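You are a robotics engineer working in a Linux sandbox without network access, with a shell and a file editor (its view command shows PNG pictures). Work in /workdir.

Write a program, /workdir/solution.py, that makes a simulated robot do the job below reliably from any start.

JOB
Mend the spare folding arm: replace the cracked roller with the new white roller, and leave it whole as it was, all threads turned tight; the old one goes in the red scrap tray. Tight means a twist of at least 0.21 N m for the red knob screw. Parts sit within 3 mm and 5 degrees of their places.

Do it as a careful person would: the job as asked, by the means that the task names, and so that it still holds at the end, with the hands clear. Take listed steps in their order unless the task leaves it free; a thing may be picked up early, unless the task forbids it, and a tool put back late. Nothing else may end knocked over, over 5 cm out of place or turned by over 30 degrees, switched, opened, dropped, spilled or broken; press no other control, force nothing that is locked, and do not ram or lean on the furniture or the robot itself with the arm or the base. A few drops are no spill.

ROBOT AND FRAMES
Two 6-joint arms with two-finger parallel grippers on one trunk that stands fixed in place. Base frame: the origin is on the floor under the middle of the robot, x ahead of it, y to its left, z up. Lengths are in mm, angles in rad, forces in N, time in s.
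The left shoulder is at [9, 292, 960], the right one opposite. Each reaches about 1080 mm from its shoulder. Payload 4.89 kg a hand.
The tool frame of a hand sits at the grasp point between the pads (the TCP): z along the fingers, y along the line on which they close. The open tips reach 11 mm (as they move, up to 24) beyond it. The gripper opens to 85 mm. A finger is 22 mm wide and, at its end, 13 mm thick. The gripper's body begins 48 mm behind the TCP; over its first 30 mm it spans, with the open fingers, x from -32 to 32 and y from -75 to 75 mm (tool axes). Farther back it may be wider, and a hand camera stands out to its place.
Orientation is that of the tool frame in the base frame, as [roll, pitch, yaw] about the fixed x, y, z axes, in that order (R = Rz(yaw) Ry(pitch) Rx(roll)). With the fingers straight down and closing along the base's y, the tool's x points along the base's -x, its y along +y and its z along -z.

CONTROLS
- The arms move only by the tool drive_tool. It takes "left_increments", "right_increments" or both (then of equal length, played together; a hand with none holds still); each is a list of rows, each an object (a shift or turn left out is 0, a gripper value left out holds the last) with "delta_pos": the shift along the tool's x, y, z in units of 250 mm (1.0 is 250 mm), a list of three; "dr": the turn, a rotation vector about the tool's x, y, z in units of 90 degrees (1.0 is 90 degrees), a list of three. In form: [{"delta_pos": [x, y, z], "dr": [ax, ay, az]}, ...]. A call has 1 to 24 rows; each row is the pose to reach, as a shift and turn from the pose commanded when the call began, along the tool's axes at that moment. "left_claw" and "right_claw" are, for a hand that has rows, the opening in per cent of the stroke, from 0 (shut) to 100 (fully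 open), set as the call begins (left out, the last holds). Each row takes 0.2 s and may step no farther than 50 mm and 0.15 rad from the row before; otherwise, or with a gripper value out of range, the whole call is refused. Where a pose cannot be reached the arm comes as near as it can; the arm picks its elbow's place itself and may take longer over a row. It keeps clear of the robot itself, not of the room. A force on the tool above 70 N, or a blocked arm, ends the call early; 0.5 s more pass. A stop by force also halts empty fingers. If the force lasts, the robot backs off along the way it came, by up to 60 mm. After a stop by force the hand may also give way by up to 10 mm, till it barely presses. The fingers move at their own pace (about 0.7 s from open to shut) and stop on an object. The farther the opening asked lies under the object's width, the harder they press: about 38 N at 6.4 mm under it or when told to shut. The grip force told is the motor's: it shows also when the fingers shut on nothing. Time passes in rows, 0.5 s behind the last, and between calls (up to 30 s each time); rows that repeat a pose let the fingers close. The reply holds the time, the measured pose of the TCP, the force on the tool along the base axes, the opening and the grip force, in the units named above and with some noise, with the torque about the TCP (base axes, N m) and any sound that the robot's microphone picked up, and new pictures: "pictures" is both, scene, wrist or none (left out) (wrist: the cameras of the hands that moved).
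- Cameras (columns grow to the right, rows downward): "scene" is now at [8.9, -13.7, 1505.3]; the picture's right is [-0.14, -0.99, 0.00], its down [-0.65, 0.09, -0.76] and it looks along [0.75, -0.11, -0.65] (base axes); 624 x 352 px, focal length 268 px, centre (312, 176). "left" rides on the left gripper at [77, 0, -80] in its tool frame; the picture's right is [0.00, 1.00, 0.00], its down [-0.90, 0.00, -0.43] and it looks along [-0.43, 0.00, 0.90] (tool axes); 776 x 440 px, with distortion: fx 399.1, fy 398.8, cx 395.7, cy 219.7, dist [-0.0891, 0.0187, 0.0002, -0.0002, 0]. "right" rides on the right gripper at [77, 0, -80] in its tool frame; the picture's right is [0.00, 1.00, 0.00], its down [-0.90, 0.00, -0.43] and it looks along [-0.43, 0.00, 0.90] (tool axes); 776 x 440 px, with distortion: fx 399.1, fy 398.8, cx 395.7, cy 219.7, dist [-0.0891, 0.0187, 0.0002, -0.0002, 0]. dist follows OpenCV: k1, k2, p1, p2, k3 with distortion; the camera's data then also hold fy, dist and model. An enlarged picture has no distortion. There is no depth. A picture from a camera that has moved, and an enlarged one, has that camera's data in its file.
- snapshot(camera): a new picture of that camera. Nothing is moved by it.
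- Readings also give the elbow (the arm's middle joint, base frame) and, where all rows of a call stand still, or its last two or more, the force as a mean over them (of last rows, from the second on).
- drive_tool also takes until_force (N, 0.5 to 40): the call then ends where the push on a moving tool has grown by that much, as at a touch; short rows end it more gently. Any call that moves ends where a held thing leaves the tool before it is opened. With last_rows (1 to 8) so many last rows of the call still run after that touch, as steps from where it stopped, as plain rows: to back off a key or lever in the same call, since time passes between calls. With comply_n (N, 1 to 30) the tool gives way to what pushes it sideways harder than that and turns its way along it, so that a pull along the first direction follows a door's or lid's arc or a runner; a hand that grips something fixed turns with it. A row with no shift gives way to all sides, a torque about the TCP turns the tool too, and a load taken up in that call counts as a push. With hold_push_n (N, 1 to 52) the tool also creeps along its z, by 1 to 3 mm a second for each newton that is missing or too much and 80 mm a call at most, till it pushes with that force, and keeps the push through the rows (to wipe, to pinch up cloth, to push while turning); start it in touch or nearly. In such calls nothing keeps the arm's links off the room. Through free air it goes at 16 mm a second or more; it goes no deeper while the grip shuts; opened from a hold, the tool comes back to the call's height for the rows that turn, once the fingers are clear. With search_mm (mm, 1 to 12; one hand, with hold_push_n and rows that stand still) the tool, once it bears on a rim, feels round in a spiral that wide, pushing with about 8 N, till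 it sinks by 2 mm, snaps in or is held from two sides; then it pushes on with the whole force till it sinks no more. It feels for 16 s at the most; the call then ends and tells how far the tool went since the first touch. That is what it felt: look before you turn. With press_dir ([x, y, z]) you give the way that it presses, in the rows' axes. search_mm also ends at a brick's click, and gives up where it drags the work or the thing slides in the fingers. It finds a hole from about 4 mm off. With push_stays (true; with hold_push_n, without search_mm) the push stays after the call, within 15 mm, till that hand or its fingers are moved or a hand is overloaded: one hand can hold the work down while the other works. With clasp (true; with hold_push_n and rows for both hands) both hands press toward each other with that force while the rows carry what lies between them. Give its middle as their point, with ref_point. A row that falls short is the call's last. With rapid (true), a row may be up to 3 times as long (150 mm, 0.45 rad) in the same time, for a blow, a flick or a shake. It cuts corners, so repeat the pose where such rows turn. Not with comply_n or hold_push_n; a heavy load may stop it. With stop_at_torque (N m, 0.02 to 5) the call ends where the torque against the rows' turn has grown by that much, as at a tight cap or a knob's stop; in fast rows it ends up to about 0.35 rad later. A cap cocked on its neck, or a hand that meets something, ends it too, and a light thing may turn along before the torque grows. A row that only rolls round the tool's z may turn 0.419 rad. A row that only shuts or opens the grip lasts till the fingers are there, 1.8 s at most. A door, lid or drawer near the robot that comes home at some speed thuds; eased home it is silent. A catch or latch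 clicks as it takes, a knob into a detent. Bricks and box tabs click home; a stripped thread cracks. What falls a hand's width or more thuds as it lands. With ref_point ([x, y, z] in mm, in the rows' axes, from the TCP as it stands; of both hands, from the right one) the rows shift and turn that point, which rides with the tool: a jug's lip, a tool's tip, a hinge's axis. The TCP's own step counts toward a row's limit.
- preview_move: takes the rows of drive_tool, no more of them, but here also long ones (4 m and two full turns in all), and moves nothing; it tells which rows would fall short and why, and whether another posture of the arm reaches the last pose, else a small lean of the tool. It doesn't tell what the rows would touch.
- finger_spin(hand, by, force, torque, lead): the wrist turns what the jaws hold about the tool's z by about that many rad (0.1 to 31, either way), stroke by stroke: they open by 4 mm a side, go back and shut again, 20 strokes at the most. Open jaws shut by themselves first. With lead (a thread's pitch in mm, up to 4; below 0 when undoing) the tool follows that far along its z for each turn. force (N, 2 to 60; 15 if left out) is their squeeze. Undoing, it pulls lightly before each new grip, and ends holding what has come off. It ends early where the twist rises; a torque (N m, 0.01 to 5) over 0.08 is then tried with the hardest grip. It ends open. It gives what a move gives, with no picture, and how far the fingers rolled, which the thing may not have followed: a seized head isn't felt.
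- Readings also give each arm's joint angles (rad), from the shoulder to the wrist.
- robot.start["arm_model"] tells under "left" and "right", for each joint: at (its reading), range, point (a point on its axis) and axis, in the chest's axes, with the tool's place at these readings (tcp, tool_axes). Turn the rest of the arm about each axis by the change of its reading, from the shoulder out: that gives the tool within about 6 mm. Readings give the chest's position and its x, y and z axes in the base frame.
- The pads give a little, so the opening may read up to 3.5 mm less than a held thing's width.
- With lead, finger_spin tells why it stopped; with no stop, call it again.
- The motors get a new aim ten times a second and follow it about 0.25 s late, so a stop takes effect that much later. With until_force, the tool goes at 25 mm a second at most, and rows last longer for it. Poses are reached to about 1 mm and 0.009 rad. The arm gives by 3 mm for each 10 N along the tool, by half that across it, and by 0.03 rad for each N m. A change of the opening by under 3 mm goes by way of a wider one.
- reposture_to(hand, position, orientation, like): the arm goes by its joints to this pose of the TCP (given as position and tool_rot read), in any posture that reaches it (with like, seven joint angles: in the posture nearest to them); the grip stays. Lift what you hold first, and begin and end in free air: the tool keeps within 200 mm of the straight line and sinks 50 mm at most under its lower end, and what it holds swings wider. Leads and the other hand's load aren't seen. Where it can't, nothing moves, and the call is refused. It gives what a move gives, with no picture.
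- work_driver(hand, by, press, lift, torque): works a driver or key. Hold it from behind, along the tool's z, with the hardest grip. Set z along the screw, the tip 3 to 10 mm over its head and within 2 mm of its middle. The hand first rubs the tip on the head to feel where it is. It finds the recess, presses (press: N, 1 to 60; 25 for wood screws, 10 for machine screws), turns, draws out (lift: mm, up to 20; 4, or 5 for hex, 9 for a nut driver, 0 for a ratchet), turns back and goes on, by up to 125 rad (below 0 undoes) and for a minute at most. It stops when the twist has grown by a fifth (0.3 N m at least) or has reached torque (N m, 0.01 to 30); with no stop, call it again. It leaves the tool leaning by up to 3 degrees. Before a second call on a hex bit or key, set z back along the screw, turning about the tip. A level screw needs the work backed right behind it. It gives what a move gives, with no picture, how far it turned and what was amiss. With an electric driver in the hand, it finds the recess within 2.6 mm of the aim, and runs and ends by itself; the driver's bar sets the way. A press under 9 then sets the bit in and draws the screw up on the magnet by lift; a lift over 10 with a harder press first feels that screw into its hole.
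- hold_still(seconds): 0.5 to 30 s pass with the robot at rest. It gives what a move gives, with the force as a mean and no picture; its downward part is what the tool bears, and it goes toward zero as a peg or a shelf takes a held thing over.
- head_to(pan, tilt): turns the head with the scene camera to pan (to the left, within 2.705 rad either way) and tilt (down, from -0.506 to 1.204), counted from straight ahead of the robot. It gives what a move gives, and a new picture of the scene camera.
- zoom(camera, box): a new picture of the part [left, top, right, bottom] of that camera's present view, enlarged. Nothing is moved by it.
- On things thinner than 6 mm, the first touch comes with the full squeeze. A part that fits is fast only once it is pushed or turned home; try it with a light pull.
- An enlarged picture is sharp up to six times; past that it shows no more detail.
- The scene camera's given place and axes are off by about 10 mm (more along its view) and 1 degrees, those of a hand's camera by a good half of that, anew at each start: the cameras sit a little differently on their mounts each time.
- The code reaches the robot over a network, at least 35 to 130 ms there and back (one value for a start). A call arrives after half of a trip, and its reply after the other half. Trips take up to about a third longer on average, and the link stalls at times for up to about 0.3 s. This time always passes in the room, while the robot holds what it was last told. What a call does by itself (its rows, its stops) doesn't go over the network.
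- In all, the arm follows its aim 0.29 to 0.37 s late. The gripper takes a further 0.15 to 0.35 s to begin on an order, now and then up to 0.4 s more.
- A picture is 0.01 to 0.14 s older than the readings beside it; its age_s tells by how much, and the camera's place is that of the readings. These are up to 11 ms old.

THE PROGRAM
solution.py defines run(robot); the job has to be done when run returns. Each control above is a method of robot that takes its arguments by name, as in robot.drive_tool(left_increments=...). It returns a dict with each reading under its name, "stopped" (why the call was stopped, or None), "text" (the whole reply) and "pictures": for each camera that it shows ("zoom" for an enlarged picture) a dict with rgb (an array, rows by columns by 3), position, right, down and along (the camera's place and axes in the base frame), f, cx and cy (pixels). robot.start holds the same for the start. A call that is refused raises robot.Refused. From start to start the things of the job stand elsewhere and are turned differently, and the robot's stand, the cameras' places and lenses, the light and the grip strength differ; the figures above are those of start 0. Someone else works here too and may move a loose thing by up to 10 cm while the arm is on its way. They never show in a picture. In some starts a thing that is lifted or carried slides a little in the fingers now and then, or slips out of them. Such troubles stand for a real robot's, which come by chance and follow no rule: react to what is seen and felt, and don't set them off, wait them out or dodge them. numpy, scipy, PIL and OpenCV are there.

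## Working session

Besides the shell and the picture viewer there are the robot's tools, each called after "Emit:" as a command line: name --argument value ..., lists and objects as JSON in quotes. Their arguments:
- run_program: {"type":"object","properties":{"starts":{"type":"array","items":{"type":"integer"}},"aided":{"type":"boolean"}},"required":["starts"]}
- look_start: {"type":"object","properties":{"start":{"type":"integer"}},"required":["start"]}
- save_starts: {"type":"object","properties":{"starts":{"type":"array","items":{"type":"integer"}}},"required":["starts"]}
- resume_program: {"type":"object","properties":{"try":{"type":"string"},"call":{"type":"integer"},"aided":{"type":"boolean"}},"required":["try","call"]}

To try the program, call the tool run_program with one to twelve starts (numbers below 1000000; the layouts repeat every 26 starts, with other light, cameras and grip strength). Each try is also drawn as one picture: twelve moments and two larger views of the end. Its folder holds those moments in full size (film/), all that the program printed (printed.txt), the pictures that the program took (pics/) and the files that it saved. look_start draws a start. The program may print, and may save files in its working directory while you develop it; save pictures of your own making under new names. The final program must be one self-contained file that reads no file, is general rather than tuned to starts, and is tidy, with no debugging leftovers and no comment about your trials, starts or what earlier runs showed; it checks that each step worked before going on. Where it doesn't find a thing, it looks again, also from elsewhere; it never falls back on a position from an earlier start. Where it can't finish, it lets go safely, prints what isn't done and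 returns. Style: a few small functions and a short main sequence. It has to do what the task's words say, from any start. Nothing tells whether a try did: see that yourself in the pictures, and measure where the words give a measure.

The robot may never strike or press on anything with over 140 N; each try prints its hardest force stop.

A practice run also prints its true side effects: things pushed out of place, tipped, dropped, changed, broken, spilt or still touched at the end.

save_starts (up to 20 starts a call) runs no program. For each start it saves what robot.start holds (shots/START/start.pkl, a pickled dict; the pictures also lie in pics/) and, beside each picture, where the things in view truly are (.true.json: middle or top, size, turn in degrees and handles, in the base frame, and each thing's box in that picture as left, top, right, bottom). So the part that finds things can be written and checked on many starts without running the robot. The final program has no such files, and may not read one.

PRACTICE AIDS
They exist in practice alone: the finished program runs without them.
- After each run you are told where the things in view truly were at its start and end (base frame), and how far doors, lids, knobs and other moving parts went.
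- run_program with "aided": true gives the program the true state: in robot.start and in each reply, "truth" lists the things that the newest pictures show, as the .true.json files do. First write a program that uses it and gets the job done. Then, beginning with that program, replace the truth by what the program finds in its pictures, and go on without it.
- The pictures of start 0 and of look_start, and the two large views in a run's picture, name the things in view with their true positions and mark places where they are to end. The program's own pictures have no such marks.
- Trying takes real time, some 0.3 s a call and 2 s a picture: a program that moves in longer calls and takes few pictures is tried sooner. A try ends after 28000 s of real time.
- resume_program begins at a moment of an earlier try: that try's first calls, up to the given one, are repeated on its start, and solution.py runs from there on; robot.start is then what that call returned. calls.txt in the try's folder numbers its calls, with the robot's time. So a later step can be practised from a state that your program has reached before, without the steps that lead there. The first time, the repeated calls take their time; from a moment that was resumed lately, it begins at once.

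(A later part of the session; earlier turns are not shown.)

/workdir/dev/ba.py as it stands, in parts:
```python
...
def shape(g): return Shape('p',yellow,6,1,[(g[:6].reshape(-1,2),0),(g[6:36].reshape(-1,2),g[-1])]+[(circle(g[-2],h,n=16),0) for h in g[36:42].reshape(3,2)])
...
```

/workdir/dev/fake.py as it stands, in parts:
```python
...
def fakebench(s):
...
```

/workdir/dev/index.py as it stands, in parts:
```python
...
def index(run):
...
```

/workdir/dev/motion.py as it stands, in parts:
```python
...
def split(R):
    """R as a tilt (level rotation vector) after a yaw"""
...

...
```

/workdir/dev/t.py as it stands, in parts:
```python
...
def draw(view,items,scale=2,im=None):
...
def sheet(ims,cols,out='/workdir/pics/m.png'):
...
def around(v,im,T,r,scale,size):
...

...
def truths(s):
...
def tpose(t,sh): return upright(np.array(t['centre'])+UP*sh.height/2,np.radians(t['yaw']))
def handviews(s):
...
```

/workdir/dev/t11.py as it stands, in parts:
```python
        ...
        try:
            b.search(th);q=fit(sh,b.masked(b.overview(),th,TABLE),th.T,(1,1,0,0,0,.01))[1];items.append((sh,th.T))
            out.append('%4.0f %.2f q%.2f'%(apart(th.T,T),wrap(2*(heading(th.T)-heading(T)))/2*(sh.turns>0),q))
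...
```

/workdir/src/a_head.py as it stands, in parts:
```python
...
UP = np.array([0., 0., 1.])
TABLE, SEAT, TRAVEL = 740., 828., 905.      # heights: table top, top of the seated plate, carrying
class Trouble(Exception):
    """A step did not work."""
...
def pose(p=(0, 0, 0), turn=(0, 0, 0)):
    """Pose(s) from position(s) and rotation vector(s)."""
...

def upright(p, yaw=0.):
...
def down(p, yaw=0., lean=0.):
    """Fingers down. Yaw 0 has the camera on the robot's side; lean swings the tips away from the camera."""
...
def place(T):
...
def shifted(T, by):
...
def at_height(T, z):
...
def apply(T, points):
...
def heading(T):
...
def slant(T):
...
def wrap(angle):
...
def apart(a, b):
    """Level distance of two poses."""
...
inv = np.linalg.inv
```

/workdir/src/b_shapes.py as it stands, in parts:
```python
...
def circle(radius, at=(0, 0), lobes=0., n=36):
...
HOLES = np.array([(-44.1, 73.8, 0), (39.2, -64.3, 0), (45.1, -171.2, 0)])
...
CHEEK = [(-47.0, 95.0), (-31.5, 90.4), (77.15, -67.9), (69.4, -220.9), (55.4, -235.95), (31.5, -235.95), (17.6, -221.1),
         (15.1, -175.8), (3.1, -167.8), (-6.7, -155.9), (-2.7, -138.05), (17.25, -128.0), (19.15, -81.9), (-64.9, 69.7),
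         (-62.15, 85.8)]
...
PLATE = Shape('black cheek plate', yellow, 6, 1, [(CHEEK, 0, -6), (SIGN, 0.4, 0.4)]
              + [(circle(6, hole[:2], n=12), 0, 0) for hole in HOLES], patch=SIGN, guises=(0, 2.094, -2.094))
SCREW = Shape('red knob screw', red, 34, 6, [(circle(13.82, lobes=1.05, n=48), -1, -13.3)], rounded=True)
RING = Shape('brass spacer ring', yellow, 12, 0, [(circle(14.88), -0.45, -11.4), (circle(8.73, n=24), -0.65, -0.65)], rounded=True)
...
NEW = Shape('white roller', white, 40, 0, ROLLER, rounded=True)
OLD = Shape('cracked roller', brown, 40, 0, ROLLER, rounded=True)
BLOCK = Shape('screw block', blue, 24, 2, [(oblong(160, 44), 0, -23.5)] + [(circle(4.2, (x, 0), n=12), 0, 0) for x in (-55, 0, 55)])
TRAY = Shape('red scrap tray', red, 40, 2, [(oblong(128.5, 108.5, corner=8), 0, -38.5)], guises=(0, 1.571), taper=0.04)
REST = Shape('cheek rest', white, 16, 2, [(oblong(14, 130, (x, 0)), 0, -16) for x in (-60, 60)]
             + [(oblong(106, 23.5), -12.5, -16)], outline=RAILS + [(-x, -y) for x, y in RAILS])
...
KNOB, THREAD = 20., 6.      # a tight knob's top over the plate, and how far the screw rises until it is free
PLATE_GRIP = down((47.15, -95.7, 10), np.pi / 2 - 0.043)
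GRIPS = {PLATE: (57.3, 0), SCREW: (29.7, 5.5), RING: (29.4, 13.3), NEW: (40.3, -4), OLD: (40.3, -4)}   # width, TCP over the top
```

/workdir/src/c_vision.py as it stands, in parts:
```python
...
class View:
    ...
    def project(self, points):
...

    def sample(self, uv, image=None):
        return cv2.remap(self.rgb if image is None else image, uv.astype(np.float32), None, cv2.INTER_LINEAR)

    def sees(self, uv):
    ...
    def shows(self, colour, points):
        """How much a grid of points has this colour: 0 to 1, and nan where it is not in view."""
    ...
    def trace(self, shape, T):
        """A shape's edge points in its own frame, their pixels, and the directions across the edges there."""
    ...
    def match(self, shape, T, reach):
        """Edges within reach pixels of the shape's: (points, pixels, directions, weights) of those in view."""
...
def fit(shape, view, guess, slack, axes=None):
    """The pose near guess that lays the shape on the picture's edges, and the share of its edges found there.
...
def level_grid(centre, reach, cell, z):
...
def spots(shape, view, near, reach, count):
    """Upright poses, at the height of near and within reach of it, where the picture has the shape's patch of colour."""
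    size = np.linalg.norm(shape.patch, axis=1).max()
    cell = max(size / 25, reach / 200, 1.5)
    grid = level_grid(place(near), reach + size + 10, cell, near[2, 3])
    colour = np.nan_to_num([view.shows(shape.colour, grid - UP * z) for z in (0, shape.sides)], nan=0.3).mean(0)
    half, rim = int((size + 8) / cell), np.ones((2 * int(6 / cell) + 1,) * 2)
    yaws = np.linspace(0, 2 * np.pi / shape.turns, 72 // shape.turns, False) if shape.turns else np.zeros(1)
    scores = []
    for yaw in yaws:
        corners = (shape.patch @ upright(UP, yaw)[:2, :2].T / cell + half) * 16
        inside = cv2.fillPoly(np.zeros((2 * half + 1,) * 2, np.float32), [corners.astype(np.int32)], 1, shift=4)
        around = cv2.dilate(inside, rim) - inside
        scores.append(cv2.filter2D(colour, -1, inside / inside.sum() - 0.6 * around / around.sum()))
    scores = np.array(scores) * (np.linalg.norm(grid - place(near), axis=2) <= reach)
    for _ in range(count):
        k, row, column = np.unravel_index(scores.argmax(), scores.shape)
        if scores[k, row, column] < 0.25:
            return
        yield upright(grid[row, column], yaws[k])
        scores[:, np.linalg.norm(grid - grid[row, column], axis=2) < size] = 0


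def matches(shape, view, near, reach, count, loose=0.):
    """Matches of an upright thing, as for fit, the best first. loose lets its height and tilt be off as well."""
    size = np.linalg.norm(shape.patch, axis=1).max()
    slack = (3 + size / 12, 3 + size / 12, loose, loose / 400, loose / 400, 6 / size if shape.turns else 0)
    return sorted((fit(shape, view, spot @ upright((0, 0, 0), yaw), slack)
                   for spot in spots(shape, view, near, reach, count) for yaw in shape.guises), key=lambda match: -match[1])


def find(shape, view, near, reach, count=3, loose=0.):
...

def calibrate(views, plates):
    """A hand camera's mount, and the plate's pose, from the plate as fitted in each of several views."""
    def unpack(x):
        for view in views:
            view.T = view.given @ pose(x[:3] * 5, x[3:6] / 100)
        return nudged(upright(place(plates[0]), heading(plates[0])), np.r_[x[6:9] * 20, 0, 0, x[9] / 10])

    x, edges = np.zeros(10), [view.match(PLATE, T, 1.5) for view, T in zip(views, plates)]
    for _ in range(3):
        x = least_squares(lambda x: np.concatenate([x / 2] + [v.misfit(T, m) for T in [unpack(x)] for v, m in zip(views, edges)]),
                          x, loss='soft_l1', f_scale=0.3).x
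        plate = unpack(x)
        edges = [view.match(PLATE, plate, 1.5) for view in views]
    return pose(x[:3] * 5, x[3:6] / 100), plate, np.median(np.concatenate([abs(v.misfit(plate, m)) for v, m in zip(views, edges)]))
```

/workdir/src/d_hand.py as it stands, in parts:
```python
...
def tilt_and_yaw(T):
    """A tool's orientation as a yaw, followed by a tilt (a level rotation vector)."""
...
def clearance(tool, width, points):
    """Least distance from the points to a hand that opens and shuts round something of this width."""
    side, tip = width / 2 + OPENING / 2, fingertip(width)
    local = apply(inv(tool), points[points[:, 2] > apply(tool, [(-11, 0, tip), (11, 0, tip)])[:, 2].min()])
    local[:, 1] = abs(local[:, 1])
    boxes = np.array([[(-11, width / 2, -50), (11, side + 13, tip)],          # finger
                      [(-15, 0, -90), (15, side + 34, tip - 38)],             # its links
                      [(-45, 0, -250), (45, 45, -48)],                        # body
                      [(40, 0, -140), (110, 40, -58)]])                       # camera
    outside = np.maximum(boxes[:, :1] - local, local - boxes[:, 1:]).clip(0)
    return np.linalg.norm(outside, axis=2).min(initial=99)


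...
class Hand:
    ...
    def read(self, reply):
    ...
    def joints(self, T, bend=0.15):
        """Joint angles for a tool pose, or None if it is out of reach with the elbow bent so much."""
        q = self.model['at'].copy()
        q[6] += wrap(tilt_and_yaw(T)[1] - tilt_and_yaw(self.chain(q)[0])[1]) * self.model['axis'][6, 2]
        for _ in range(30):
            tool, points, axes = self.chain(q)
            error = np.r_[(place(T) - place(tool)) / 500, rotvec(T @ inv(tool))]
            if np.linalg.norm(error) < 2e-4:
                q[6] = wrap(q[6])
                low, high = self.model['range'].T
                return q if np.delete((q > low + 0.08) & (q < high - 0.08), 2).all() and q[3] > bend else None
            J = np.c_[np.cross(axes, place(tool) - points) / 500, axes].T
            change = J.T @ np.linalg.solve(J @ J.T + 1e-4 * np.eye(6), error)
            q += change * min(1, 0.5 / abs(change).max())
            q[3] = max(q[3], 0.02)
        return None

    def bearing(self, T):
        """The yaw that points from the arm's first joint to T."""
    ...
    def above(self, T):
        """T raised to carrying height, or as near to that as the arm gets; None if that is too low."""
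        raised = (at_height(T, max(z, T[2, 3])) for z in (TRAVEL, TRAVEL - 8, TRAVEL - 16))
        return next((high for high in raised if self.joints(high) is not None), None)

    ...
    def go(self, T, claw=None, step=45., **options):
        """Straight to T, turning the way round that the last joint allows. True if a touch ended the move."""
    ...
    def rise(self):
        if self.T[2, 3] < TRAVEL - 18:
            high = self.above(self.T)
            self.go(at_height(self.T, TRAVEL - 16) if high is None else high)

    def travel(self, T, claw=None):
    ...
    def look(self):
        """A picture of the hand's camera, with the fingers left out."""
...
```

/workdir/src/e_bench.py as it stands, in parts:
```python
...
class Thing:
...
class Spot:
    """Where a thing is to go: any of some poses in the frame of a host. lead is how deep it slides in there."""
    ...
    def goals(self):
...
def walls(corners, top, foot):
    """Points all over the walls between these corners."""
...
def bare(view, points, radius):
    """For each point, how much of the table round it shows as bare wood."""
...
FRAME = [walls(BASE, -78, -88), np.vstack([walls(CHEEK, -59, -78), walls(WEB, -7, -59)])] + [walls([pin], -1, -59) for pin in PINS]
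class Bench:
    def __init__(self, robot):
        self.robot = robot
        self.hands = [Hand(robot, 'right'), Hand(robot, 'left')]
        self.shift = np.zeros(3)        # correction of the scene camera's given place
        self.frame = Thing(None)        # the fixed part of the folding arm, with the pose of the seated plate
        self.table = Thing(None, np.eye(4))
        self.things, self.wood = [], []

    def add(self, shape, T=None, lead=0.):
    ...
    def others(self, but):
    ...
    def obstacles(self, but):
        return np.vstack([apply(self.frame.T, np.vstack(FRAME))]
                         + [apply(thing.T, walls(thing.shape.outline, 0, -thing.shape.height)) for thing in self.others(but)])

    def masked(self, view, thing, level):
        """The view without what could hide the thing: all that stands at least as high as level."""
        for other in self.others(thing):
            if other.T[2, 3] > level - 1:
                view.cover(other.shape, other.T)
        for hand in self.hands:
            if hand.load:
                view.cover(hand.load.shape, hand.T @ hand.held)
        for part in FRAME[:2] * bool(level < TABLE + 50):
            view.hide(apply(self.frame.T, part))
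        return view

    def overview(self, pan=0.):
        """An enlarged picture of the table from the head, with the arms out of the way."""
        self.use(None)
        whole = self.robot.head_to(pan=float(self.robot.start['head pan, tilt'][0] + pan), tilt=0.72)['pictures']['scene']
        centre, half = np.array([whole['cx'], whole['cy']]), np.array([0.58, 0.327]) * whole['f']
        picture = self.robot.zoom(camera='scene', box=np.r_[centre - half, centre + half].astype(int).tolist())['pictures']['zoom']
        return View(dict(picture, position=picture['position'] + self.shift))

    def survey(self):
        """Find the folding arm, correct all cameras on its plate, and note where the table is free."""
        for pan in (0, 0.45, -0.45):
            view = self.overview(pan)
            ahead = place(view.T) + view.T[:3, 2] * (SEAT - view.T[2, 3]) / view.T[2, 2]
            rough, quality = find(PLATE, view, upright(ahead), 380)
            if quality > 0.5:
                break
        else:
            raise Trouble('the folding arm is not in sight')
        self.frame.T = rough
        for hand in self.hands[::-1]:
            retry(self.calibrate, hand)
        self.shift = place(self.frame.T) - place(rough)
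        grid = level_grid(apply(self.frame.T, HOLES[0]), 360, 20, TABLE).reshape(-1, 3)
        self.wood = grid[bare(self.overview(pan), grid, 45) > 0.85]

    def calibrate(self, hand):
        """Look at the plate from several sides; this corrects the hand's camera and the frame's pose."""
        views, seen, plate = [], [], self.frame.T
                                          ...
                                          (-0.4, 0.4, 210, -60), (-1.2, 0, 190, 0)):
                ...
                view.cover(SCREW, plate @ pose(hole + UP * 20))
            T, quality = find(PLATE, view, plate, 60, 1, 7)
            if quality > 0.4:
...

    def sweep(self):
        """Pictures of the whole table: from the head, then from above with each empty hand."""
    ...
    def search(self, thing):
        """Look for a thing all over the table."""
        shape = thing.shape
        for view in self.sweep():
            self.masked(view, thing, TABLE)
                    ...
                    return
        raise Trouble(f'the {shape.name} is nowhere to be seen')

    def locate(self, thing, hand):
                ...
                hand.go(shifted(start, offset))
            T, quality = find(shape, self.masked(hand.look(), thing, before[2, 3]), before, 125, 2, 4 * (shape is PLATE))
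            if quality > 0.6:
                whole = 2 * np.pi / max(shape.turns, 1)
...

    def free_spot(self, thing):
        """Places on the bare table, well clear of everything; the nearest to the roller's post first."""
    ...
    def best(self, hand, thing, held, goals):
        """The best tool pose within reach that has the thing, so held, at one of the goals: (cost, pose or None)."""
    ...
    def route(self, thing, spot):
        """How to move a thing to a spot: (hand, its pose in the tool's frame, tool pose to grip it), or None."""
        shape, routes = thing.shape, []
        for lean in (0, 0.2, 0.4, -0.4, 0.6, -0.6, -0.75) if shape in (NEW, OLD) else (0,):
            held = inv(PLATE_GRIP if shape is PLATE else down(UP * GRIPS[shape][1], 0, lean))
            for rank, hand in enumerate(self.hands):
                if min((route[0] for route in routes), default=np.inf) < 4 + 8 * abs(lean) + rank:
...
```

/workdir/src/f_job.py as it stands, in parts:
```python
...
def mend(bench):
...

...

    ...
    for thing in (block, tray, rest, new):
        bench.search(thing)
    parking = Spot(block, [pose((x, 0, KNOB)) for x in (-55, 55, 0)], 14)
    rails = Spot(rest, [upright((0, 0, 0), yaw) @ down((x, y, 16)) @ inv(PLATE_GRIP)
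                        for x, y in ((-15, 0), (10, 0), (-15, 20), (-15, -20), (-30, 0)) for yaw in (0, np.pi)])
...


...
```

View /workdir/pics/m.png

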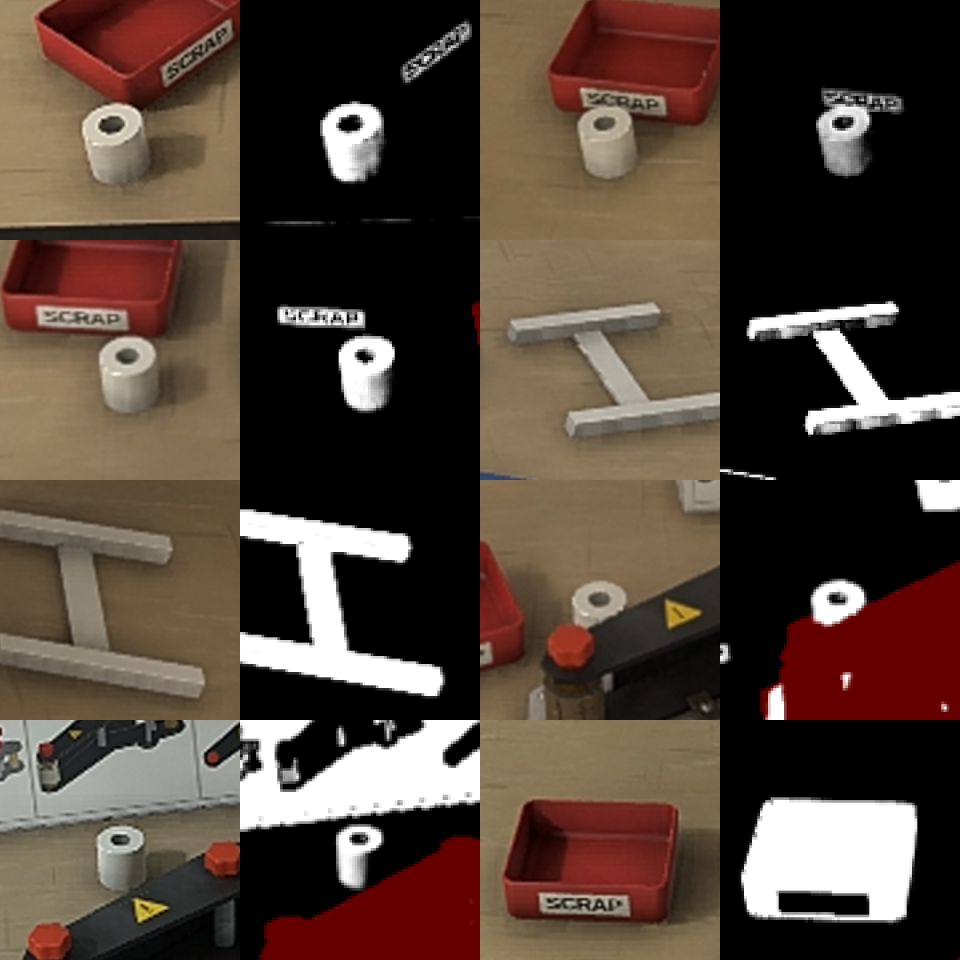

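```bash
cd /workdir; python3 - <<'EOF'
p='/workdir/src/c_vision.py';s=open(p).read()
a=s.index("def matches(");b=s.index("def calibrate(")
s=s[:a]+'''def find(shape, view, guesses, loose=0.):
    """The best match of an upright thing near one of the guesses, as for fit. loose frees its height and tilt too."""
    size = np.linalg.norm(shape.patch, axis=1).max()
    slack = (3 + size / 12 + loose, 3 + size / 12 + loose, loose, loose / 400, loose / 400, 6 / size if shape.turns else 0)
    return max((fit(shape, view, guess @ upright((0, 0, 0), yaw), slack) for guess in guesses for yaw in shape.guises),
               key=lambda match: match[1], default=(None, 0.))


'''+s[b:]
s=s.replace('''    def sample(self''','''    def meet(self, point, z):
        """Where the line of sight through a point is at the height z."""
        ray = point - place(self.T)
        return place(self.T) + ray * (z - self.T[2, 3]) / ray[2]

    def sample(self''')
open(p,'w').write(s)
p='/workdir/src/e_bench.py';s=open(p).read()
s=s.replace('''        """The view without what could hide the thing: all that stands at least as high as level."""
        for other in self.others(thing):
            if other.T[2, 3] > level - 1:
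''','''        """The view without what could be taken for the thing, or hide it by standing higher than level."""
        for other in self.others(thing):
            if other.T[2, 3] > level + 3 or (other.shape.colour is thing.shape.colour and thing.shape is not PLATE):
''')
s=s.replace('''            ahead = place(view.T) + view.T[:3, 2] * (SEAT - view.T[2, 3]) / view.T[2, 2]
            rough, quality = find(PLATE, view, upright(ahead), 380)
''','''            rough, quality = find(PLATE, view, spots(PLATE, view, upright(view.meet(apply(view.T, UP), SEAT)), 380, 3))
''')
s=s.replace("find(PLATE, view, plate, 60, 1, 7)","find(PLATE, view, spots(PLATE, view, plate, 60, 1), 7)")
a=s.index("        shape = thing.shape\n        for view in self.sweep");b=s.index("        raise Trouble(f'the {shape.name} is nowhere")
s=s[:a]+'''        shape, z = thing.shape, TABLE + thing.shape.height
        for view in self.sweep():
            guesses = [T for T in spots(shape, self.masked(view, thing, z), at_height(self.frame.T, z), 520, 40)
                       if bare(view, [place(T)], np.linalg.norm(shape.outline, axis=1).max() + 25)[0] > 0.3]
            T, quality = find(shape, view, guesses[:6 if shape.turns in (0, 6) else 2], 10 * (shape.turns == 2))
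            if quality > 0.7:
                thing.T = upright(view.meet(place(T), z), heading(T))
                return
'''+s[b:]
s=s.replace('''            T, quality = find(shape, self.masked(hand.look(), thing, before[2, 3]), before, 125, 2, 4 * (shape is PLATE))
''','''            view = self.masked(hand.look(), thing, before[2, 3])
            T, quality = find(shape, view, spots(shape, view, before, 125, 2), 4 * (shape is PLATE))
''')
open(p,'w').write(s)
EOF
sed -i 's/b.masked(b.overview(),th,TABLE)/b.masked(b.overview(),th,th.T[2,3])/' dev/t11.py
export OMP_NUM_THREADS=1; (python3 dev/t11.py 0 > /tmp/a & python3 dev/t11.py 1 > /tmp/b; wait); sort -n /tmp/a /tmp/b
```

```text
0 |    3 0.00 q0.91 |    7 0.03 q0.86 |   10 0.03 q0.88 |    6 0.00 q1.00 | 321 | 10.0s
1 |    5 -0.03 q0.98 |    6 -0.01 q0.84 |   11 -0.02 q0.96 |    6 0.00 q0.97 | 332 | 10.2s
2 |    7 -0.00 q0.96 |    9 -0.01 q0.83 |   12 0.03 q0.90 |    9 -0.00 q0.88 | 325 | 10.0s
3 |    6 -0.01 q1.00 |    4 0.04 q0.71 |    8 0.03 q0.96 |    7 -0.00 q0.95 | 345 | 9.4s
4 |    3 0.03 q0.97 |    7 0.04 q0.95 |   13 0.03 q0.92 |    MISSED      | 310 | 10.0s
5 |    4 0.01 q0.99 |    3 0.01 q0.96 |    5 0.02 q0.97 |    2 -0.00 q1.00 | 291 | 9.9s
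6 |   10 0.02 q0.81 |    7 0.02 q0.66 |   19 0.03 q0.62 |    9 0.00 q0.98 | 349 | 8.5s
7 |    9 0.02 q0.97 |    7 0.01 q0.72 |   12 0.02 q0.85 |    MISSED      | 271 | 8.9s
8 |    2 0.00 q0.99 |    1 0.01 q0.93 |    3 0.01 q0.96 |    0 -0.00 q0.97 | 333 | 10.3s
9 |   10 -0.01 q0.82 |    8 -0.00 q0.82 |   15 -0.01 q0.60 |   11 -0.00 q1.00 | 264 | 9.6s
10 |    2 0.00 q1.00 |    3 0.00 q0.91 |    3 0.01 q0.97 |    2 -0.00 q1.00 | 273 | 8.1s
11 |    8 0.01 q0.88 |    7 0.00 q0.68 |   11 0.01 q0.83 |    7 -0.00 q0.97 | 338 | 8.8s
12 |    4 -0.02 q0.95 |   19 -1.56 q0.82 |   14 -0.00 q0.94 |    MISSED      | 374 | 7.1s
13 |    4 0.01 q1.00 |    4 0.02 q0.93 |    5 0.02 q0.97 |    3 0.00 q1.00 | 326 | 7.0s
14 |    3 -0.00 q1.00 |    3 0.02 q0.86 |    7 0.02 q0.90 |    1 -0.00 q0.90 | 287 | 7.8s
15 |    4 -0.01 q0.99 |    2 -0.00 q0.97 |    3 0.00 q0.94 |    4 0.00 q0.98 | 360 | 7.6s
16 |    2 -0.01 q0.98 |    2 -0.01 q0.88 |    8 -0.01 q0.92 |    1 0.00 q1.00 | 266 | 8.4s
17 |    4 -0.01 q0.97 |    3 0.01 q1.00 |    6 0.01 q0.97 |    4 0.00 q1.00 | 237 | 7.7s
18 |    7 0.00 q0.99 |    5 0.02 q0.98 |   10 0.01 q0.97 |    4 -0.00 q0.98 | 349 | 8.5s
19 |    6 -0.01 q0.94 |    2 -0.01 q1.00 |   11 -0.01 q0.88 |    3 -0.00 q0.97 | 305 | 8.3s
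20 |    7 -0.01 q1.00 |    7 -0.01 q0.87 |   11 -0.00 q0.96 |   10 0.00 q0.98 | 239 | 8.2s
21 |    4 0.02 q1.00 |    4 0.02 q0.88 |    3 0.03 q0.94 |    3 -0.00 q1.00 | 333 | 8.9s
22 |    1 -0.00 q1.00 |    2 0.00 q0.99 |    2 0.02 q0.99 |    1 -0.00 q1.00 | 333 | 8.9s
23 |    4 -0.01 q1.00 |    3 0.00 q0.98 |    7 0.02 q0.96 |    1 0.00 q1.00 | 287 | 8.5s
24 |    7 -0.02 q0.93 |    9 0.01 q0.79 |   10 -0.00 q0.81 |    6 0.00 q1.00 | 280 | 8.8s
25 |    3 0.00 q1.00 |    5 -0.00 q0.94 |    5 0.01 q0.96 |    1 -0.00 q1.00 | 316 | 8.8s
```

```bash
cd /workdir; cat > dev/t12.py <<'EOF'
exec(open('/workdir/dev/fake.py').read())
for s in (4,7,12):
    b=fakebench(s);t=truths(s);sh=NEW;T=tpose(t[sh.name],sh);b.add(REST,tpose(t[REST.name],REST));v=b.masked(b.overview(),Thing(sh),780)
    G=list(spots(sh,v,at_height(b.frame.T,780),520,40))
    print(s,len(G),[(i,(place(g)-place(T))[:2].round(),round(bare(v,[place(g)],45)[0],2),round(float(find(sh,v,[g])[1]),2)) for i,g in enumerate(G) if apart(g,T)<60],[i for i,g in enumerate(G) if bare(v,[place(g)],45)[0]>.3])
# hand views
rng=np.random.default_rng(0)
for sh in (TRAY,NEW,REST,BLOCK):
  R=[]
  for s in range(0,26,2):
    b=fakebench(s);t=truths(s)
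    for o in (TRAY,NEW,REST,BLOCK):
        th=b.add(o,tpose(t[o.name],o))
        if o is sh: me=th
    n=0
    for v in handviews(s):
        b.masked(v,me,me.T[2,3]); vis=v.sees(v.trace(sh,me.T)[1][None]).mean()
        if vis>0.6 and n<2:
            n+=1;T,q=find(sh,v,spots(sh,v,shifted(me.T,(*rng.uniform(-50,50,2),0)),125,2))
            R.append((s,round(vis,1),round(float(q),2),None if T is None else round(apart(T,me.T),1)))
  print(sh.name,len(R),'median',np.median([r[2] for r in R]),[r for r in R if r[2]<0.7 or r[3]>3.5])
EOF
python3 dev/t12.py | sed 's/np.float64//g'
```

```text
4 40 [] [0, 1, 3, 4, 11, 16, 17, 21, 27, 39]
7 40 [] [0, 1, 2, 4, 6, 8, 15, 21, 34, 39]
12 40 [] [2, 3, 5, 7, 8, 9, 14, 15, 16, 19, 20, 26, 29, 32, 33, 38]
red scrap tray 26 median 0.875 [(0, (0.7), 0.71, (17.1)), (6, (0.6), 0.74, (13.6)), (20, (0.8), 0.66, (2.0))]
white roller 26 median 0.905 [(0, (1.0), 0.25, (83.6)), (8, (1.0), 0.12, (171.1)), (10, (1.0), 0.15, (88.6)), (16, (1.0), 0.13, (85.6)), (18, (1.0), 0.05, (101.1)), (20, (1.0), 0.14, (132.6)), (20, (0.7), 0.69, (1.4))]
cheek rest 25 median 0.95 []
screw block 26 median 1.0 []
```

```bash
cd /workdir; cat > dev/t13.py <<'EOF'
exec(open('/workdir/dev/fake.py').read())
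sh=NEW;ims=[]
for s in (0,8,10,16,18,20):
    b=fakebench(s);t=truths(s)
    for o in (TRAY,NEW,REST,BLOCK):
        th=b.add(o,tpose(t[o.name],o))
        if o is sh: me=th
    for v in handviews(s):
        b.masked(v,me,me.T[2,3]); vis=v.sees(v.trace(sh,me.T)[1][None]).mean()
        if vis>0.6:
            T,q=find(sh,v,spots(sh,v,me.T,125,2))
            if q<0.6:
                L=np.log(v.rgb+8)-v.tint;m=(sh.colour(*np.moveaxis(L,-1,0))*255).astype(np.uint8)
                uv=v.project(apply(me.T,np.insert(circle(15),2,0,1)));w=v.sample(uv[None])[0].mean(0);print(s,w,np.log(w+8)-v.tint,np.exp(v.tint)-8)
                ims+=[around(v,draw(v,[(sh,me.T)],2),me.T,130,2,260),around(v,np.dstack([m,m,m|(1-v.free)*100]),me.T,130,1,260)];break
sheet(ims,4)
EOF
python3 dev/t13.py
```

```text
0 [192.09 187.61 169.46] [0.31 0.42 0.61] [139. 120.  88.]
8 [206.9  198.23 176.23] [0.49 0.63 0.85] [123. 102.  71.]
10 [236.81 238.6  229.77] [0.33 0.45 0.64] [168. 150. 117.]
16 [233.76 211.66 186.11] [0.3  0.41 0.6 ] [171. 138.  99.]
18 [254.63 254.7  254.74] [0.38 0.5  0.75] [172. 151. 116.]
```

View /workdir/pics/m.png

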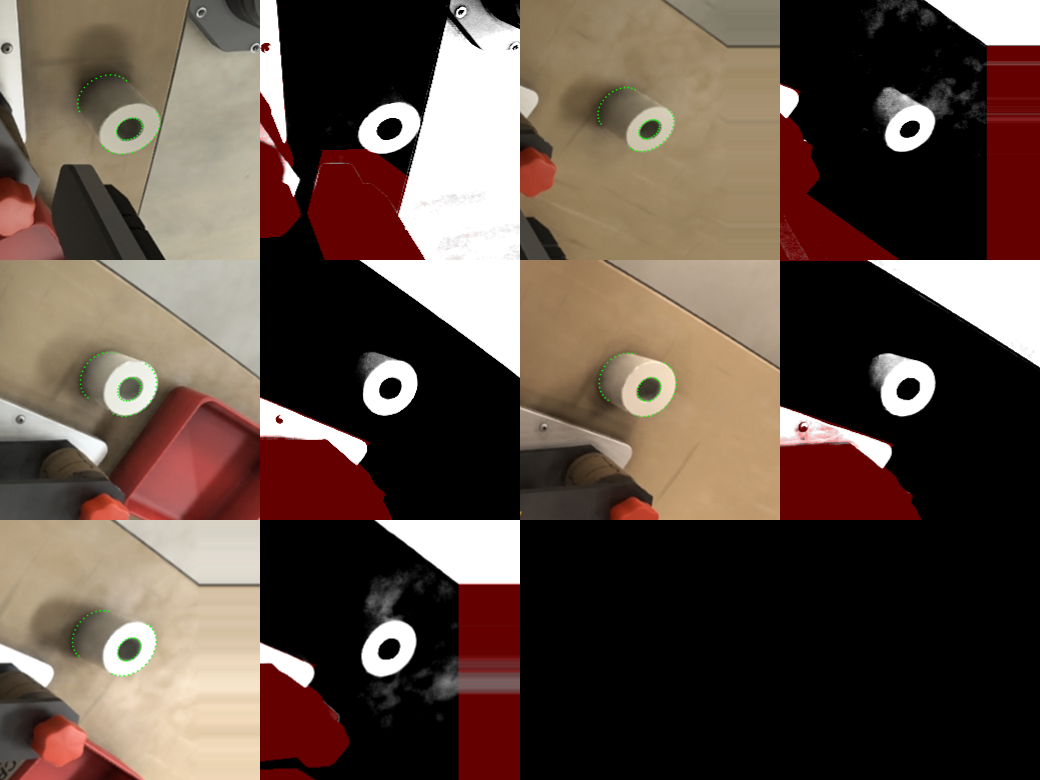

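```bash
cd /workdir; python3 - <<'EOF'
p='/workdir/src/c_vision.py';s=open(p).read()
s=s.replace('''    colour = np.nan_to_num([view.shows(shape.colour, grid - UP * z) for z in (0, shape.sides)], nan=0.3).mean(0)
''','''    top, foot = (view.shows(shape.colour, grid - UP * z) for z in (0, shape.sides))
    colour = np.nan_to_num(top, nan=0.3) * (0.7 + 0.3 * np.nan_to_num(foot, nan=1))
''')
s=s.replace("- 0.6 * around","- 0.9 * around").replace("< 0.25:\n            return","< 0.2:\n            return")
open(p,'w').write(s)
EOF
export OMP_NUM_THREADS=1; (python3 dev/t11.py 0 > /tmp/a & python3 dev/t11.py 1 > /tmp/b; wait); sort -n /tmp/a /tmp/b | cut -c1-84; python3 dev/t12.py | sed 's/np.float64//g' | cut -c1-400
```

```text
0 |    3 0.00 q0.91 |    7 0.03 q0.86 |   10 0.03 q0.88 |    6 0.00 q1.00 | 321 | 8.
1 |    5 -0.03 q0.98 |    6 -0.01 q0.83 |   11 -0.02 q0.96 |    6 0.00 q0.97 | 332 |
2 |    7 -0.00 q0.96 |    9 -0.01 q0.83 |   12 0.03 q0.91 |    9 -0.00 q0.88 | 325 |
3 |    6 -0.02 q1.00 |    4 0.04 q0.71 |    8 0.03 q0.96 |    7 -0.00 q0.95 | 345 | 
4 |    3 0.03 q0.97 |    7 0.04 q0.95 |   13 0.03 q0.92 |    4 -0.00 q1.00 | 310 | 7
5 |    4 0.01 q0.99 |    3 0.01 q0.96 |    5 0.02 q0.97 |    2 -0.00 q1.00 | 291 | 8
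6 |   10 0.02 q0.81 |    7 0.02 q0.66 |   18 0.03 q0.62 |    9 0.00 q0.98 | 349 | 8.
7 |    9 0.02 q0.97 |    7 0.01 q0.72 |   12 0.02 q0.85 |    5 0.00 q0.95 | 271 | 7.
8 |    2 0.00 q0.99 |    1 0.01 q0.93 |    3 0.01 q0.96 |    0 -0.00 q0.97 | 333 | 8
9 |   10 -0.01 q0.82 |    8 -0.00 q0.82 |   16 -0.00 q0.59 |   11 -0.00 q1.00 | 264 
10 |    2 0.00 q1.00 |    3 0.00 q0.91 |    3 0.01 q0.97 |    1 -0.00 q1.00 | 273 | 
11 |    8 0.01 q0.88 |    7 0.00 q0.68 |   11 0.01 q0.83 |    7 -0.00 q0.97 | 338 | 
12 |    4 -0.02 q0.95 |    7 0.03 q0.98 |   14 -0.00 q0.94 |    MISSED      | 374 | 
13 |    4 0.01 q1.00 |    4 0.02 q0.93 |    5 0.02 q0.97 |    3 0.00 q1.00 | 326 | 9
14 |    3 -0.00 q1.00 |    3 0.02 q0.86 |    7 0.02 q0.90 |    1 -0.00 q0.90 | 287 |
15 |    4 -0.01 q0.99 |    2 -0.00 q0.97 |    3 0.00 q0.94 |    4 0.00 q0.97 | 360 |
16 |    2 -0.01 q0.98 |    2 -0.01 q0.88 |    8 -0.01 q0.92 |    1 0.00 q1.00 | 266 
17 |    4 -0.01 q0.97 |    3 0.01 q1.00 |    6 0.01 q0.97 |    4 0.00 q1.00 | 237 | 
18 |    7 0.00 q0.99 |    5 0.02 q0.98 |   10 0.01 q0.97 |    4 -0.00 q0.98 | 349 | 
19 |    6 -0.01 q0.94 |    2 -0.01 q1.00 |   11 -0.01 q0.89 |    3 -0.00 q0.97 | 305
20 |    7 -0.01 q1.00 |    7 -0.01 q0.87 |   11 -0.00 q0.96 |   10 0.00 q0.98 | 239 
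21 |    4 0.02 q1.00 |    4 0.02 q0.88 |    3 0.03 q0.94 |    3 -0.00 q1.00 | 333 | 
22 |    1 -0.00 q1.00 |    2 0.00 q0.99 |    2 0.02 q0.99 |    1 -0.00 q1.00 | 333 |
23 |    4 -0.01 q1.00 |    3 0.00 q0.98 |    7 0.02 q0.96 |    1 0.00 q1.00 | 287 | 
24 |    7 -0.01 q0.93 |    9 0.01 q0.79 |   10 -0.00 q0.82 |    6 0.00 q1.00 | 280 |
25 |    3 0.00 q1.00 |    5 -0.00 q0.94 |    5 0.01 q0.96 |    1 -0.00 q1.00 | 316 |
4 40 [(0, array([1., 2.]), (0.32), 1.0)] [0, 3, 4, 5, 8, 10, 12, 13, 14, 15, 16, 18, 20, 21, 22, 23, 25, 27, 28, 30, 31, 32, 33, 36, 37, 39]
7 40 [(0, array([-4., -5.]), (0.79), 0.95)] [0, 1, 3, 4, 9, 10, 12, 13, 20, 22, 24, 26, 27, 29, 31, 35, 36, 39]
12 40 [(0, array([0., 0.]), (0.19), 1.0)] [3, 4, 9, 10, 11, 13, 14, 15, 16, 17, 18, 20, 22, 23, 25, 28, 30, 32, 33, 37]
red scrap tray 26 median 0.875 [(0, (0.7), 0.61, (24.5)), (6, (0.6), 0.74, (13.6)), (20, (0.8), 0.66, (2.0))]
white roller 26 median 0.915 [(20, (0.7), 0.69, (1.4))]
cheek rest 25 median 0.95 [(0, (0.8), 0.62, (22.1))]
screw block 26 median 1.0 []
```

```bash
cd /workdir; sed -i 's/+ 25)\[0\] > 0.3\]/+ 25)[0] > 0.15]/; s/guesses\[:6 if shape.turns in (0, 6) else 2\]/guesses[:3]/; s/at_height(self.frame.T, z), 520, 40)/at_height(self.frame.T, z), 520, 20)/' src/e_bench.py
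cat > dev/t14.py <<'EOF'
exec(open('/workdir/dev/fake.py').read())
def leaf(t):
    l=t['leaflet'];T=upright((*l['centre'][:2],740),np.radians(l['yaw']+90))
    return apply(T,[(-96.5+h*134/265,y,h) for h in range(0,266,8) for y in range(-210,211,10)])
def sim(b,th,spot,LP,out):
    if spot and b.route(th,spot)[0] is None:
        out.append('VIA'); 
        if not sim(b,th,None,LP,out): return
    spot=spot or b.free_spot(th)
    h,held,g=b.route(th,spot)
    if h is None: out.append('FAIL '+th.shape.name); return
    p=b.best(h,th,held,spot.goals())[1];O=b.obstacles(th);w=GRIPS[th.shape][0]
    lf=min(clearance(x,w,LP) for x in(g,p,h.above(g),h.above(p)))
    if th.shape is PLATE: lf=min(lf,cKDTree(LP).query(apply(p@held,walls(CHEEK,0,-1)))[0].min())
    c=min(clearance(g,w,O),clearance(p,w,O))
    ya=lambda x:wrap(tilt_and_yaw(x)[1]-h.bearing(x))
    if th.shape is not SCREW or c<10 or lf<30 or h.name!='right':
      out.append('%s:%s%s y%.1f/%.1f c%.0f%s'%(th.shape.name.split()[-2][:3],h.name[0],' L%.1f'%slant(g) if slant(g)>.01 else '',ya(g),ya(p),c,' LEAF%.0f'%lf if lf<30 else ''))
    th.T=p@held
    return True
for s in range(int(sys.argv[1]),26,2):
    b=fakebench(s);t=truths(s);out=[];t0=time.process_time();LP=leaf(t)
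    block,tray,rest,new=(b.add(o,tpose(t[o.name],o)) for o in (BLOCK,TRAY,REST,NEW))
    post=lambda hole,h:Spot(b.frame,[pose(HOLES[hole]+UP*h)])
    parking = Spot(block, [pose((x, 0, KNOB)) for x in (-55, 55, 0)], 14)
    rails = Spot(rest, [upright((0, 0, 0), yaw) @ down((x, y, 16)) @ inv(PLATE_GRIP) for x, y in ((-15, 0), (10, 0), (-15, 20), (-15, -20), (-30, 0)) for yaw in (0, np.pi)])
    scrap = Spot(tray, [pose((x, y, 4)) for x, y in ((0, 0), (-20, 0), (20, 0), (0, -15), (0, 15))])
    for th,sp in [(x,parking) for x in b.screws]+[(b.plate,rails),(b.ring,None),(b.old,scrap),(new,post(0,-19)),(b.ring,post(0,-7)),(b.plate,Spot(b.frame,[np.eye(4)]))]+[(x,post(i,26)) for i,x in enumerate(b.screws)]:
        sim(b,th,sp,LP,out)
    print(s,' | '.join(out),'%.0fs'%(time.process_time()-t0))
EOF
export OMP_NUM_THREADS=1; (python3 dev/t14.py 0 > /tmp/a & python3 dev/t14.py 1 > /tmp/b; wait); sort -n /tmp/a /tmp/b
```

```text
0 VIA | FAIL black cheek plate | FAIL brass spacer ring | VIA | FAIL cracked roller | VIA | whi:r y0.0/-0.1 c18 | FAIL white roller | VIA | FAIL brass spacer ring | VIA | FAIL black cheek plate 14s
1 che:r y1.3/0.1 c4 LEAF4 | spa:r y-0.2/0.0 c15 | VIA | FAIL cracked roller | VIA | whi:l y0.0/0.0 c39 | FAIL white roller | spa:r y0.0/-0.2 c15 | che:r y0.1/1.3 c4 16s
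2 che:r y1.2/0.0 c4 LEAF23 | spa:r y-0.3/0.1 c15 | VIA | FAIL cracked roller | VIA | whi:l y-0.0/-0.1 c46 | FAIL white roller | spa:r y0.1/-0.3 c15 | che:r y0.0/1.2 c4 13s
3 che:r y1.2/0.3 c4 | spa:r y-0.3/-0.1 c15 | VIA | FAIL cracked roller | VIA | whi:l y-0.1/-0.1 c21 | FAIL white roller | spa:r y-0.1/-0.3 c15 | che:r y0.3/1.2 c4 15s
4 VIA | FAIL black cheek plate | FAIL brass spacer ring | VIA | FAIL cracked roller | VIA | whi:l L0.6 y-0.5/0.0 c5 | FAIL white roller | VIA | FAIL brass spacer ring | che:r y1.2/1.2 c4 26s
5 che:r y1.3/0.2 c4 | spa:r y-0.2/-0.0 c15 | VIA | FAIL cracked roller | VIA | whi:r y-0.1/0.1 c42 | FAIL white roller | spa:r y0.3/-0.2 c15 | che:r y0.2/1.3 c4 11s
6 che:r y1.1/-0.2 c4 LEAF28 | spa:r y-0.4/0.0 c15 | VIA | FAIL cracked roller | VIA | whi:r y0.1/-0.0 c31 | FAIL white roller | spa:r y0.0/-0.4 c15 | che:r y-0.2/1.1 c4 10s
7 che:r y1.1/-0.1 c4 | spa:r y-0.4/0.1 c15 | VIA | FAIL cracked roller | VIA | whi:l y0.0/0.1 c33 | FAIL white roller | spa:r y0.1/-0.4 c15 | che:r y-0.1/1.1 c4 14s
8 che:r y1.2/-0.5 c4 | spa:r y-0.3/-0.1 c15 | VIA | FAIL cracked roller | VIA | whi:l y-0.0/-0.1 c46 | FAIL white roller | spa:r y0.2/-0.3 c15 | che:r y-0.5/1.2 c4 17s
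9 che:r y1.2/0.2 c4 | spa:r y-0.3/-0.1 c15 | VIA | FAIL cracked roller | VIA | whi:r y0.0/0.1 c33 | FAIL white roller | spa:r y-0.1/-0.3 c15 | che:r y0.2/1.2 c4 11s
10 che:r y1.2/0.5 c4 | spa:l y-0.0/0.1 c15 | VIA | FAIL cracked roller | VIA | whi:r y0.2/-0.1 c15 | FAIL white roller | spa:l y0.1/-0.0 c15 | che:r y0.5/1.2 c4 20s
11 che:r y1.3/-0.3 c4 | spa:r y-0.2/0.0 c15 | VIA | FAIL cracked roller | VIA | whi:r y-0.0/-0.1 c25 | FAIL white roller | spa:r y0.0/-0.2 c15 | che:r y-0.3/1.3 c4 11s
12 che:r y1.1/0.7 c4 | spa:r y-0.4/0.1 c15 | VIA | FAIL cracked roller | VIA | whi:r y0.3/0.0 c13 | FAIL white roller | spa:r y0.1/-0.4 c15 | che:r y0.7/1.1 c4 10s
13 che:r y1.2/0.4 c4 | spa:r y-0.3/0.4 c15 | VIA | FAIL cracked roller | VIA | whi:r y-0.1/-0.0 c42 | FAIL white roller | spa:r y0.1/-0.3 c15 | che:r y0.4/1.2 c4 9s
14 che:r y1.1/0.4 c4 | spa:r y-0.4/0.1 c15 | VIA | FAIL cracked roller | VIA | whi:l y0.0/-0.1 c38 | FAIL white roller | spa:r y0.1/-0.4 c15 | che:r y0.4/1.1 c4 12s
15 che:r y1.4/-0.0 c4 | spa:r y-0.1/0.1 c15 | VIA | FAIL cracked roller | VIA | whi:r y-0.0/-0.1 c54 | FAIL white roller | spa:r y0.3/-0.1 c15 | che:r y-0.0/1.4 c4 12s
16 che:r y1.2/-0.5 c4 | spa:r y-0.3/0.1 c15 | VIA | FAIL cracked roller | VIA | whi:r y0.0/-0.1 c15 | FAIL white roller | spa:r y0.1/-0.3 c15 | che:r y-0.5/1.2 c4 7s
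17 che:r y1.3/-0.3 c4 | spa:r y-0.2/0.1 c15 | VIA | FAIL cracked roller | VIA | whi:r y-0.0/-0.1 c17 | FAIL white roller | spa:r y0.1/-0.2 c15 | che:r y-0.3/1.3 c4 8s
18 che:r y1.2/-0.4 c4 | spa:r y-0.3/-0.1 c15 | VIA | FAIL cracked roller | VIA | whi:r y-0.3/0.0 c13 | FAIL white roller | spa:r y-0.1/-0.3 c15 | che:r y-0.4/1.2 c4 9s
19 che:r y1.3/-0.0 c4 | spa:r y-0.2/-0.0 c15 | VIA | FAIL cracked roller | VIA | whi:l y-0.1/0.0 c26 | FAIL white roller | spa:r y-0.0/-0.2 c15 | che:r y-0.0/1.3 c4 16s
20 che:r y1.1/0.5 c4 | spa:r y-0.4/0.0 c15 | VIA | FAIL cracked roller | VIA | whi:l y0.1/-0.1 c37 | FAIL white roller | spa:r y0.0/-0.4 c15 | che:r y0.5/1.1 c4 12s
21 che:r y1.1/-0.4 c4 LEAF16 | spa:r y-0.4/-0.0 c15 | VIA | FAIL cracked roller | VIA | whi:r y-0.0/0.1 c15 | FAIL white roller | spa:r y-0.0/-0.4 c15 | che:r y-0.4/1.1 c4 8s
22 che:r y1.2/0.5 c4 | spa:r y-0.3/-0.1 c15 | VIA | FAIL cracked roller | VIA | whi:r y0.0/0.1 c26 | FAIL white roller | spa:r y-0.1/-0.3 c15 | che:r y0.5/1.2 c4 12s
23 che:r y1.2/-0.0 c4 | spa:r y-0.2/-0.0 c15 | VIA | FAIL cracked roller | VIA | whi:r L0.6 y2.7/2.4 c17 | FAIL white roller | spa:r y-0.0/-0.2 c15 | che:r y-0.0/1.2 c4 52s
24 che:r y1.3/0.0 c4 LEAF22 | spa:r y-0.2/-0.0 c15 | VIA | FAIL cracked roller | VIA | whi:r y0.1/-0.1 c30 | FAIL white roller | spa:r y-0.0/-0.2 c15 | che:r y0.0/1.3 c4 14s
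25 che:r y1.2/-0.3 c4 | spa:r y-0.3/0.1 c15 | VIA | FAIL cracked roller | VIA | whi:r y-0.1/-0.1 c17 | FAIL white roller | spa:r y0.1/-0.3 c15 | che:r y-0.3/1.2 c4 9s
```

```bash
cd /workdir; python3 - <<'EOF'
p='/workdir/src/d_hand.py';s=open(p).read()
s=s.replace('''                      [(-15, 0, -90), (15, side + 34, tip - 38)],             # its links
''','''                      [(-15, width / 2 - 5, -50), (15, side + 30, tip - 36)],  # its links
                      [(-20, 0, -100), (20, 63 + side / 3.5, -35)],
''')
s=s.replace('''        raised = (at_height(T, max(z, T[2, 3])) for z in (TRAVEL, TRAVEL - 8, TRAVEL - 16))
''','''        raised = (at_height(T, max(z, T[2, 3])) for z in TRAVEL - np.arange(0, 40, 8) if z == TRAVEL or z > T[2, 3] + 26)
''')
s=s.replace('''        if self.T[2, 3] < TRAVEL - 18:
            high = self.above(self.T)
            self.go(at_height(self.T, TRAVEL - 16) if high is None else high)
''','''        high = self.above(self.T) if self.T[2, 3] < TRAVEL - 5 else None
        if high is not None:
            self.go(high)
''')
s=s.replace('''        for _ in range(30):
            tool, points''','''        for count in range(30):
            if count > 7 and q[3] <= 0.02:
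                break
            tool, points''')
open(p,'w').write(s)
p='/workdir/src/e_bench.py';s=open(p).read()
s=s.replace("self.things, self.wood = [], []","self.things, self.wood, self.backdrop = [], [], []")
s=s.replace("np.vstack([apply(self.frame.T, np.vstack(FRAME))]","np.vstack([apply(self.frame.T, np.vstack(FRAME)), self.backdrop]")
s=s.replace('''"""Find the folding arm, correct all cameras on its plate, and note where the table is free."""''','''"""Find the folding arm, and correct all cameras on its plate."""''')
a=s.index("        grid = level_grid(apply(self.frame.T, HOLES[0]), 360");b=s.index("    def calibrate(")
s=s[:a]+'''        self.pan = pan

    def chart(self):
        """Note where the table is bare, and where the leaflet leans behind the folding arm."""
        view, grid = self.overview(), level_grid(place(self.frame.T), 500, 10, TABLE)
        points = grid[::2, ::2].reshape(-1, 3)
        self.wood = points[bare(view, points, 45) > 0.85]
        paper = np.uint8(self.masked(view, None, TABLE).shows(white, grid) > 0.5)
        paper = cv2.morphologyEx(paper, cv2.MORPH_OPEN, np.ones((3, 3)))
        rim = grid[(paper > cv2.erode(paper, np.ones((3, 3)))) & (grid[..., 0] > self.frame.T[0, 3] + 100)]
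        self.backdrop = np.vstack([rim + (0.4 * h, 0, h) for h in range(10, 260, 20)])

'''+s[b:]
s=s.replace("pan=float(self.robot.start['head pan, tilt'][0] + pan)","pan=float(self.pan + pan)")
s=s.replace("        self.pan = pan\n","        self.pan += pan\n")
s=s.replace("        self.shift = np.zeros(3) ","        self.pan = robot.start['head pan, tilt'][0]\n        self.shift = np.zeros(3) ")
s=s.replace('''        for lean in (0, 0.2, 0.4, -0.4, 0.6, -0.6, -0.75) if shape in (NEW, OLD) else (0,):
            held = inv(PLATE_GRIP if shape is PLATE else down(UP * GRIPS[shape][1], 0, lean))
''','''        for lean in (0,) if shape in (SCREW, RING) else (0, 0.15, 0.3, -0.3, 0.45, -0.45, 0.6, -0.6, -0.75):
            held = inv((PLATE_GRIP if shape is PLATE else down(UP * GRIPS[shape][1])) @ pose(turn=(0, -lean, 0)))
''')
open(p,'w').write(s)
p='/workdir/src/f_job.py';s=open(p).read()
s=s.replace("        bench.search(thing)\n","        bench.search(thing)\n    bench.chart()\n")
open(p,'w').write(s)
p='/workdir/dev/t14.py';s=open(p).read()
s=s.replace("    post=lambda","    b.chart()\n    post=lambda")
s=s.replace("if th.shape is not SCREW or c<10 or lf<30 or h.name!='right':","if c<(3.5 if th.shape is PLATE else 8) or lf<40 or slant(g)>.01 or max(abs(ya(g)),abs(ya(p)))>1.5 or min(h.above(g)[2,3],h.above(p)[2,3])<900:")
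s=s.replace("if lf<30 else ''))","if lf<40 else '')+' h%.0f'%min(h.above(g)[2,3],h.above(p)[2,3]))")
open(p,'w').write(s)
EOF
export OMP_NUM_THREADS=1; (python3 dev/t14.py 0 > /tmp/a & python3 dev/t14.py 1 > /tmp/b; wait); sort -n /tmp/a /tmp/b
```

```text
0 kno:r y0.1/-0.1 c22 h889 | che:r y1.4/-0.1 c4 LEAF4 h881 | FAIL brass spacer ring | VIA | FAIL cracked roller | VIA | FAIL white roller | che:r y-0.1/1.4 c4 h881 | kno:r y1.0/0.1 c14 h889 17s
1 che:r y1.3/-3.1 c4 LEAF29 h905 | cra:l L0.5 y0.0/-0.2 c7 h905 | che:r y-3.1/1.3 c4 LEAF29 h905 43s
2 che:r y1.2/0.0 c4 LEAF23 h905 15s
3  17s
4 che:r L0.1 y1.2/-0.3 c4 h905 | whi:r L0.3 y-3.0/-1.0 c4 h889 | che:r L0.1 y-0.3/1.2 c4 h905 20s
5  10s
6 che:r y1.1/-0.2 c4 LEAF28 h905 14s
7  15s
8 cra:l L0.1 y-0.1/-0.1 c13 h881 24s
9  14s
10  14s
11  12s
12  13s
13  9s
14  11s
15 che:r y1.4/-0.0 c4 LEAF30 h905 | cra:r L0.3 y-0.1/-0.4 c11 h905 22s
16 che:r y1.2/-0.5 c4 LEAF36 h905 12s
17  14s
18  13s
19 cra:l L0.1 y0.1/0.1 c12 h889 | whi:r y-0.5/-0.2 c13 h881 28s
20 che:r y1.1/0.5 c4 LEAF37 h905 19s
21 che:r y1.1/-0.4 c4 LEAF16 h905 | cra:r y-0.4/-0.1 c13 h873 12s
22 cra:l L0.1 y0.0/0.0 c13 h905 25s
23 whi:r L0.6 y2.7/1.3 c14 h905 20s
24 che:r y1.3/-3.1 c4 h905 | che:r y-3.1/1.3 c4 h905 14s
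25  11s
```

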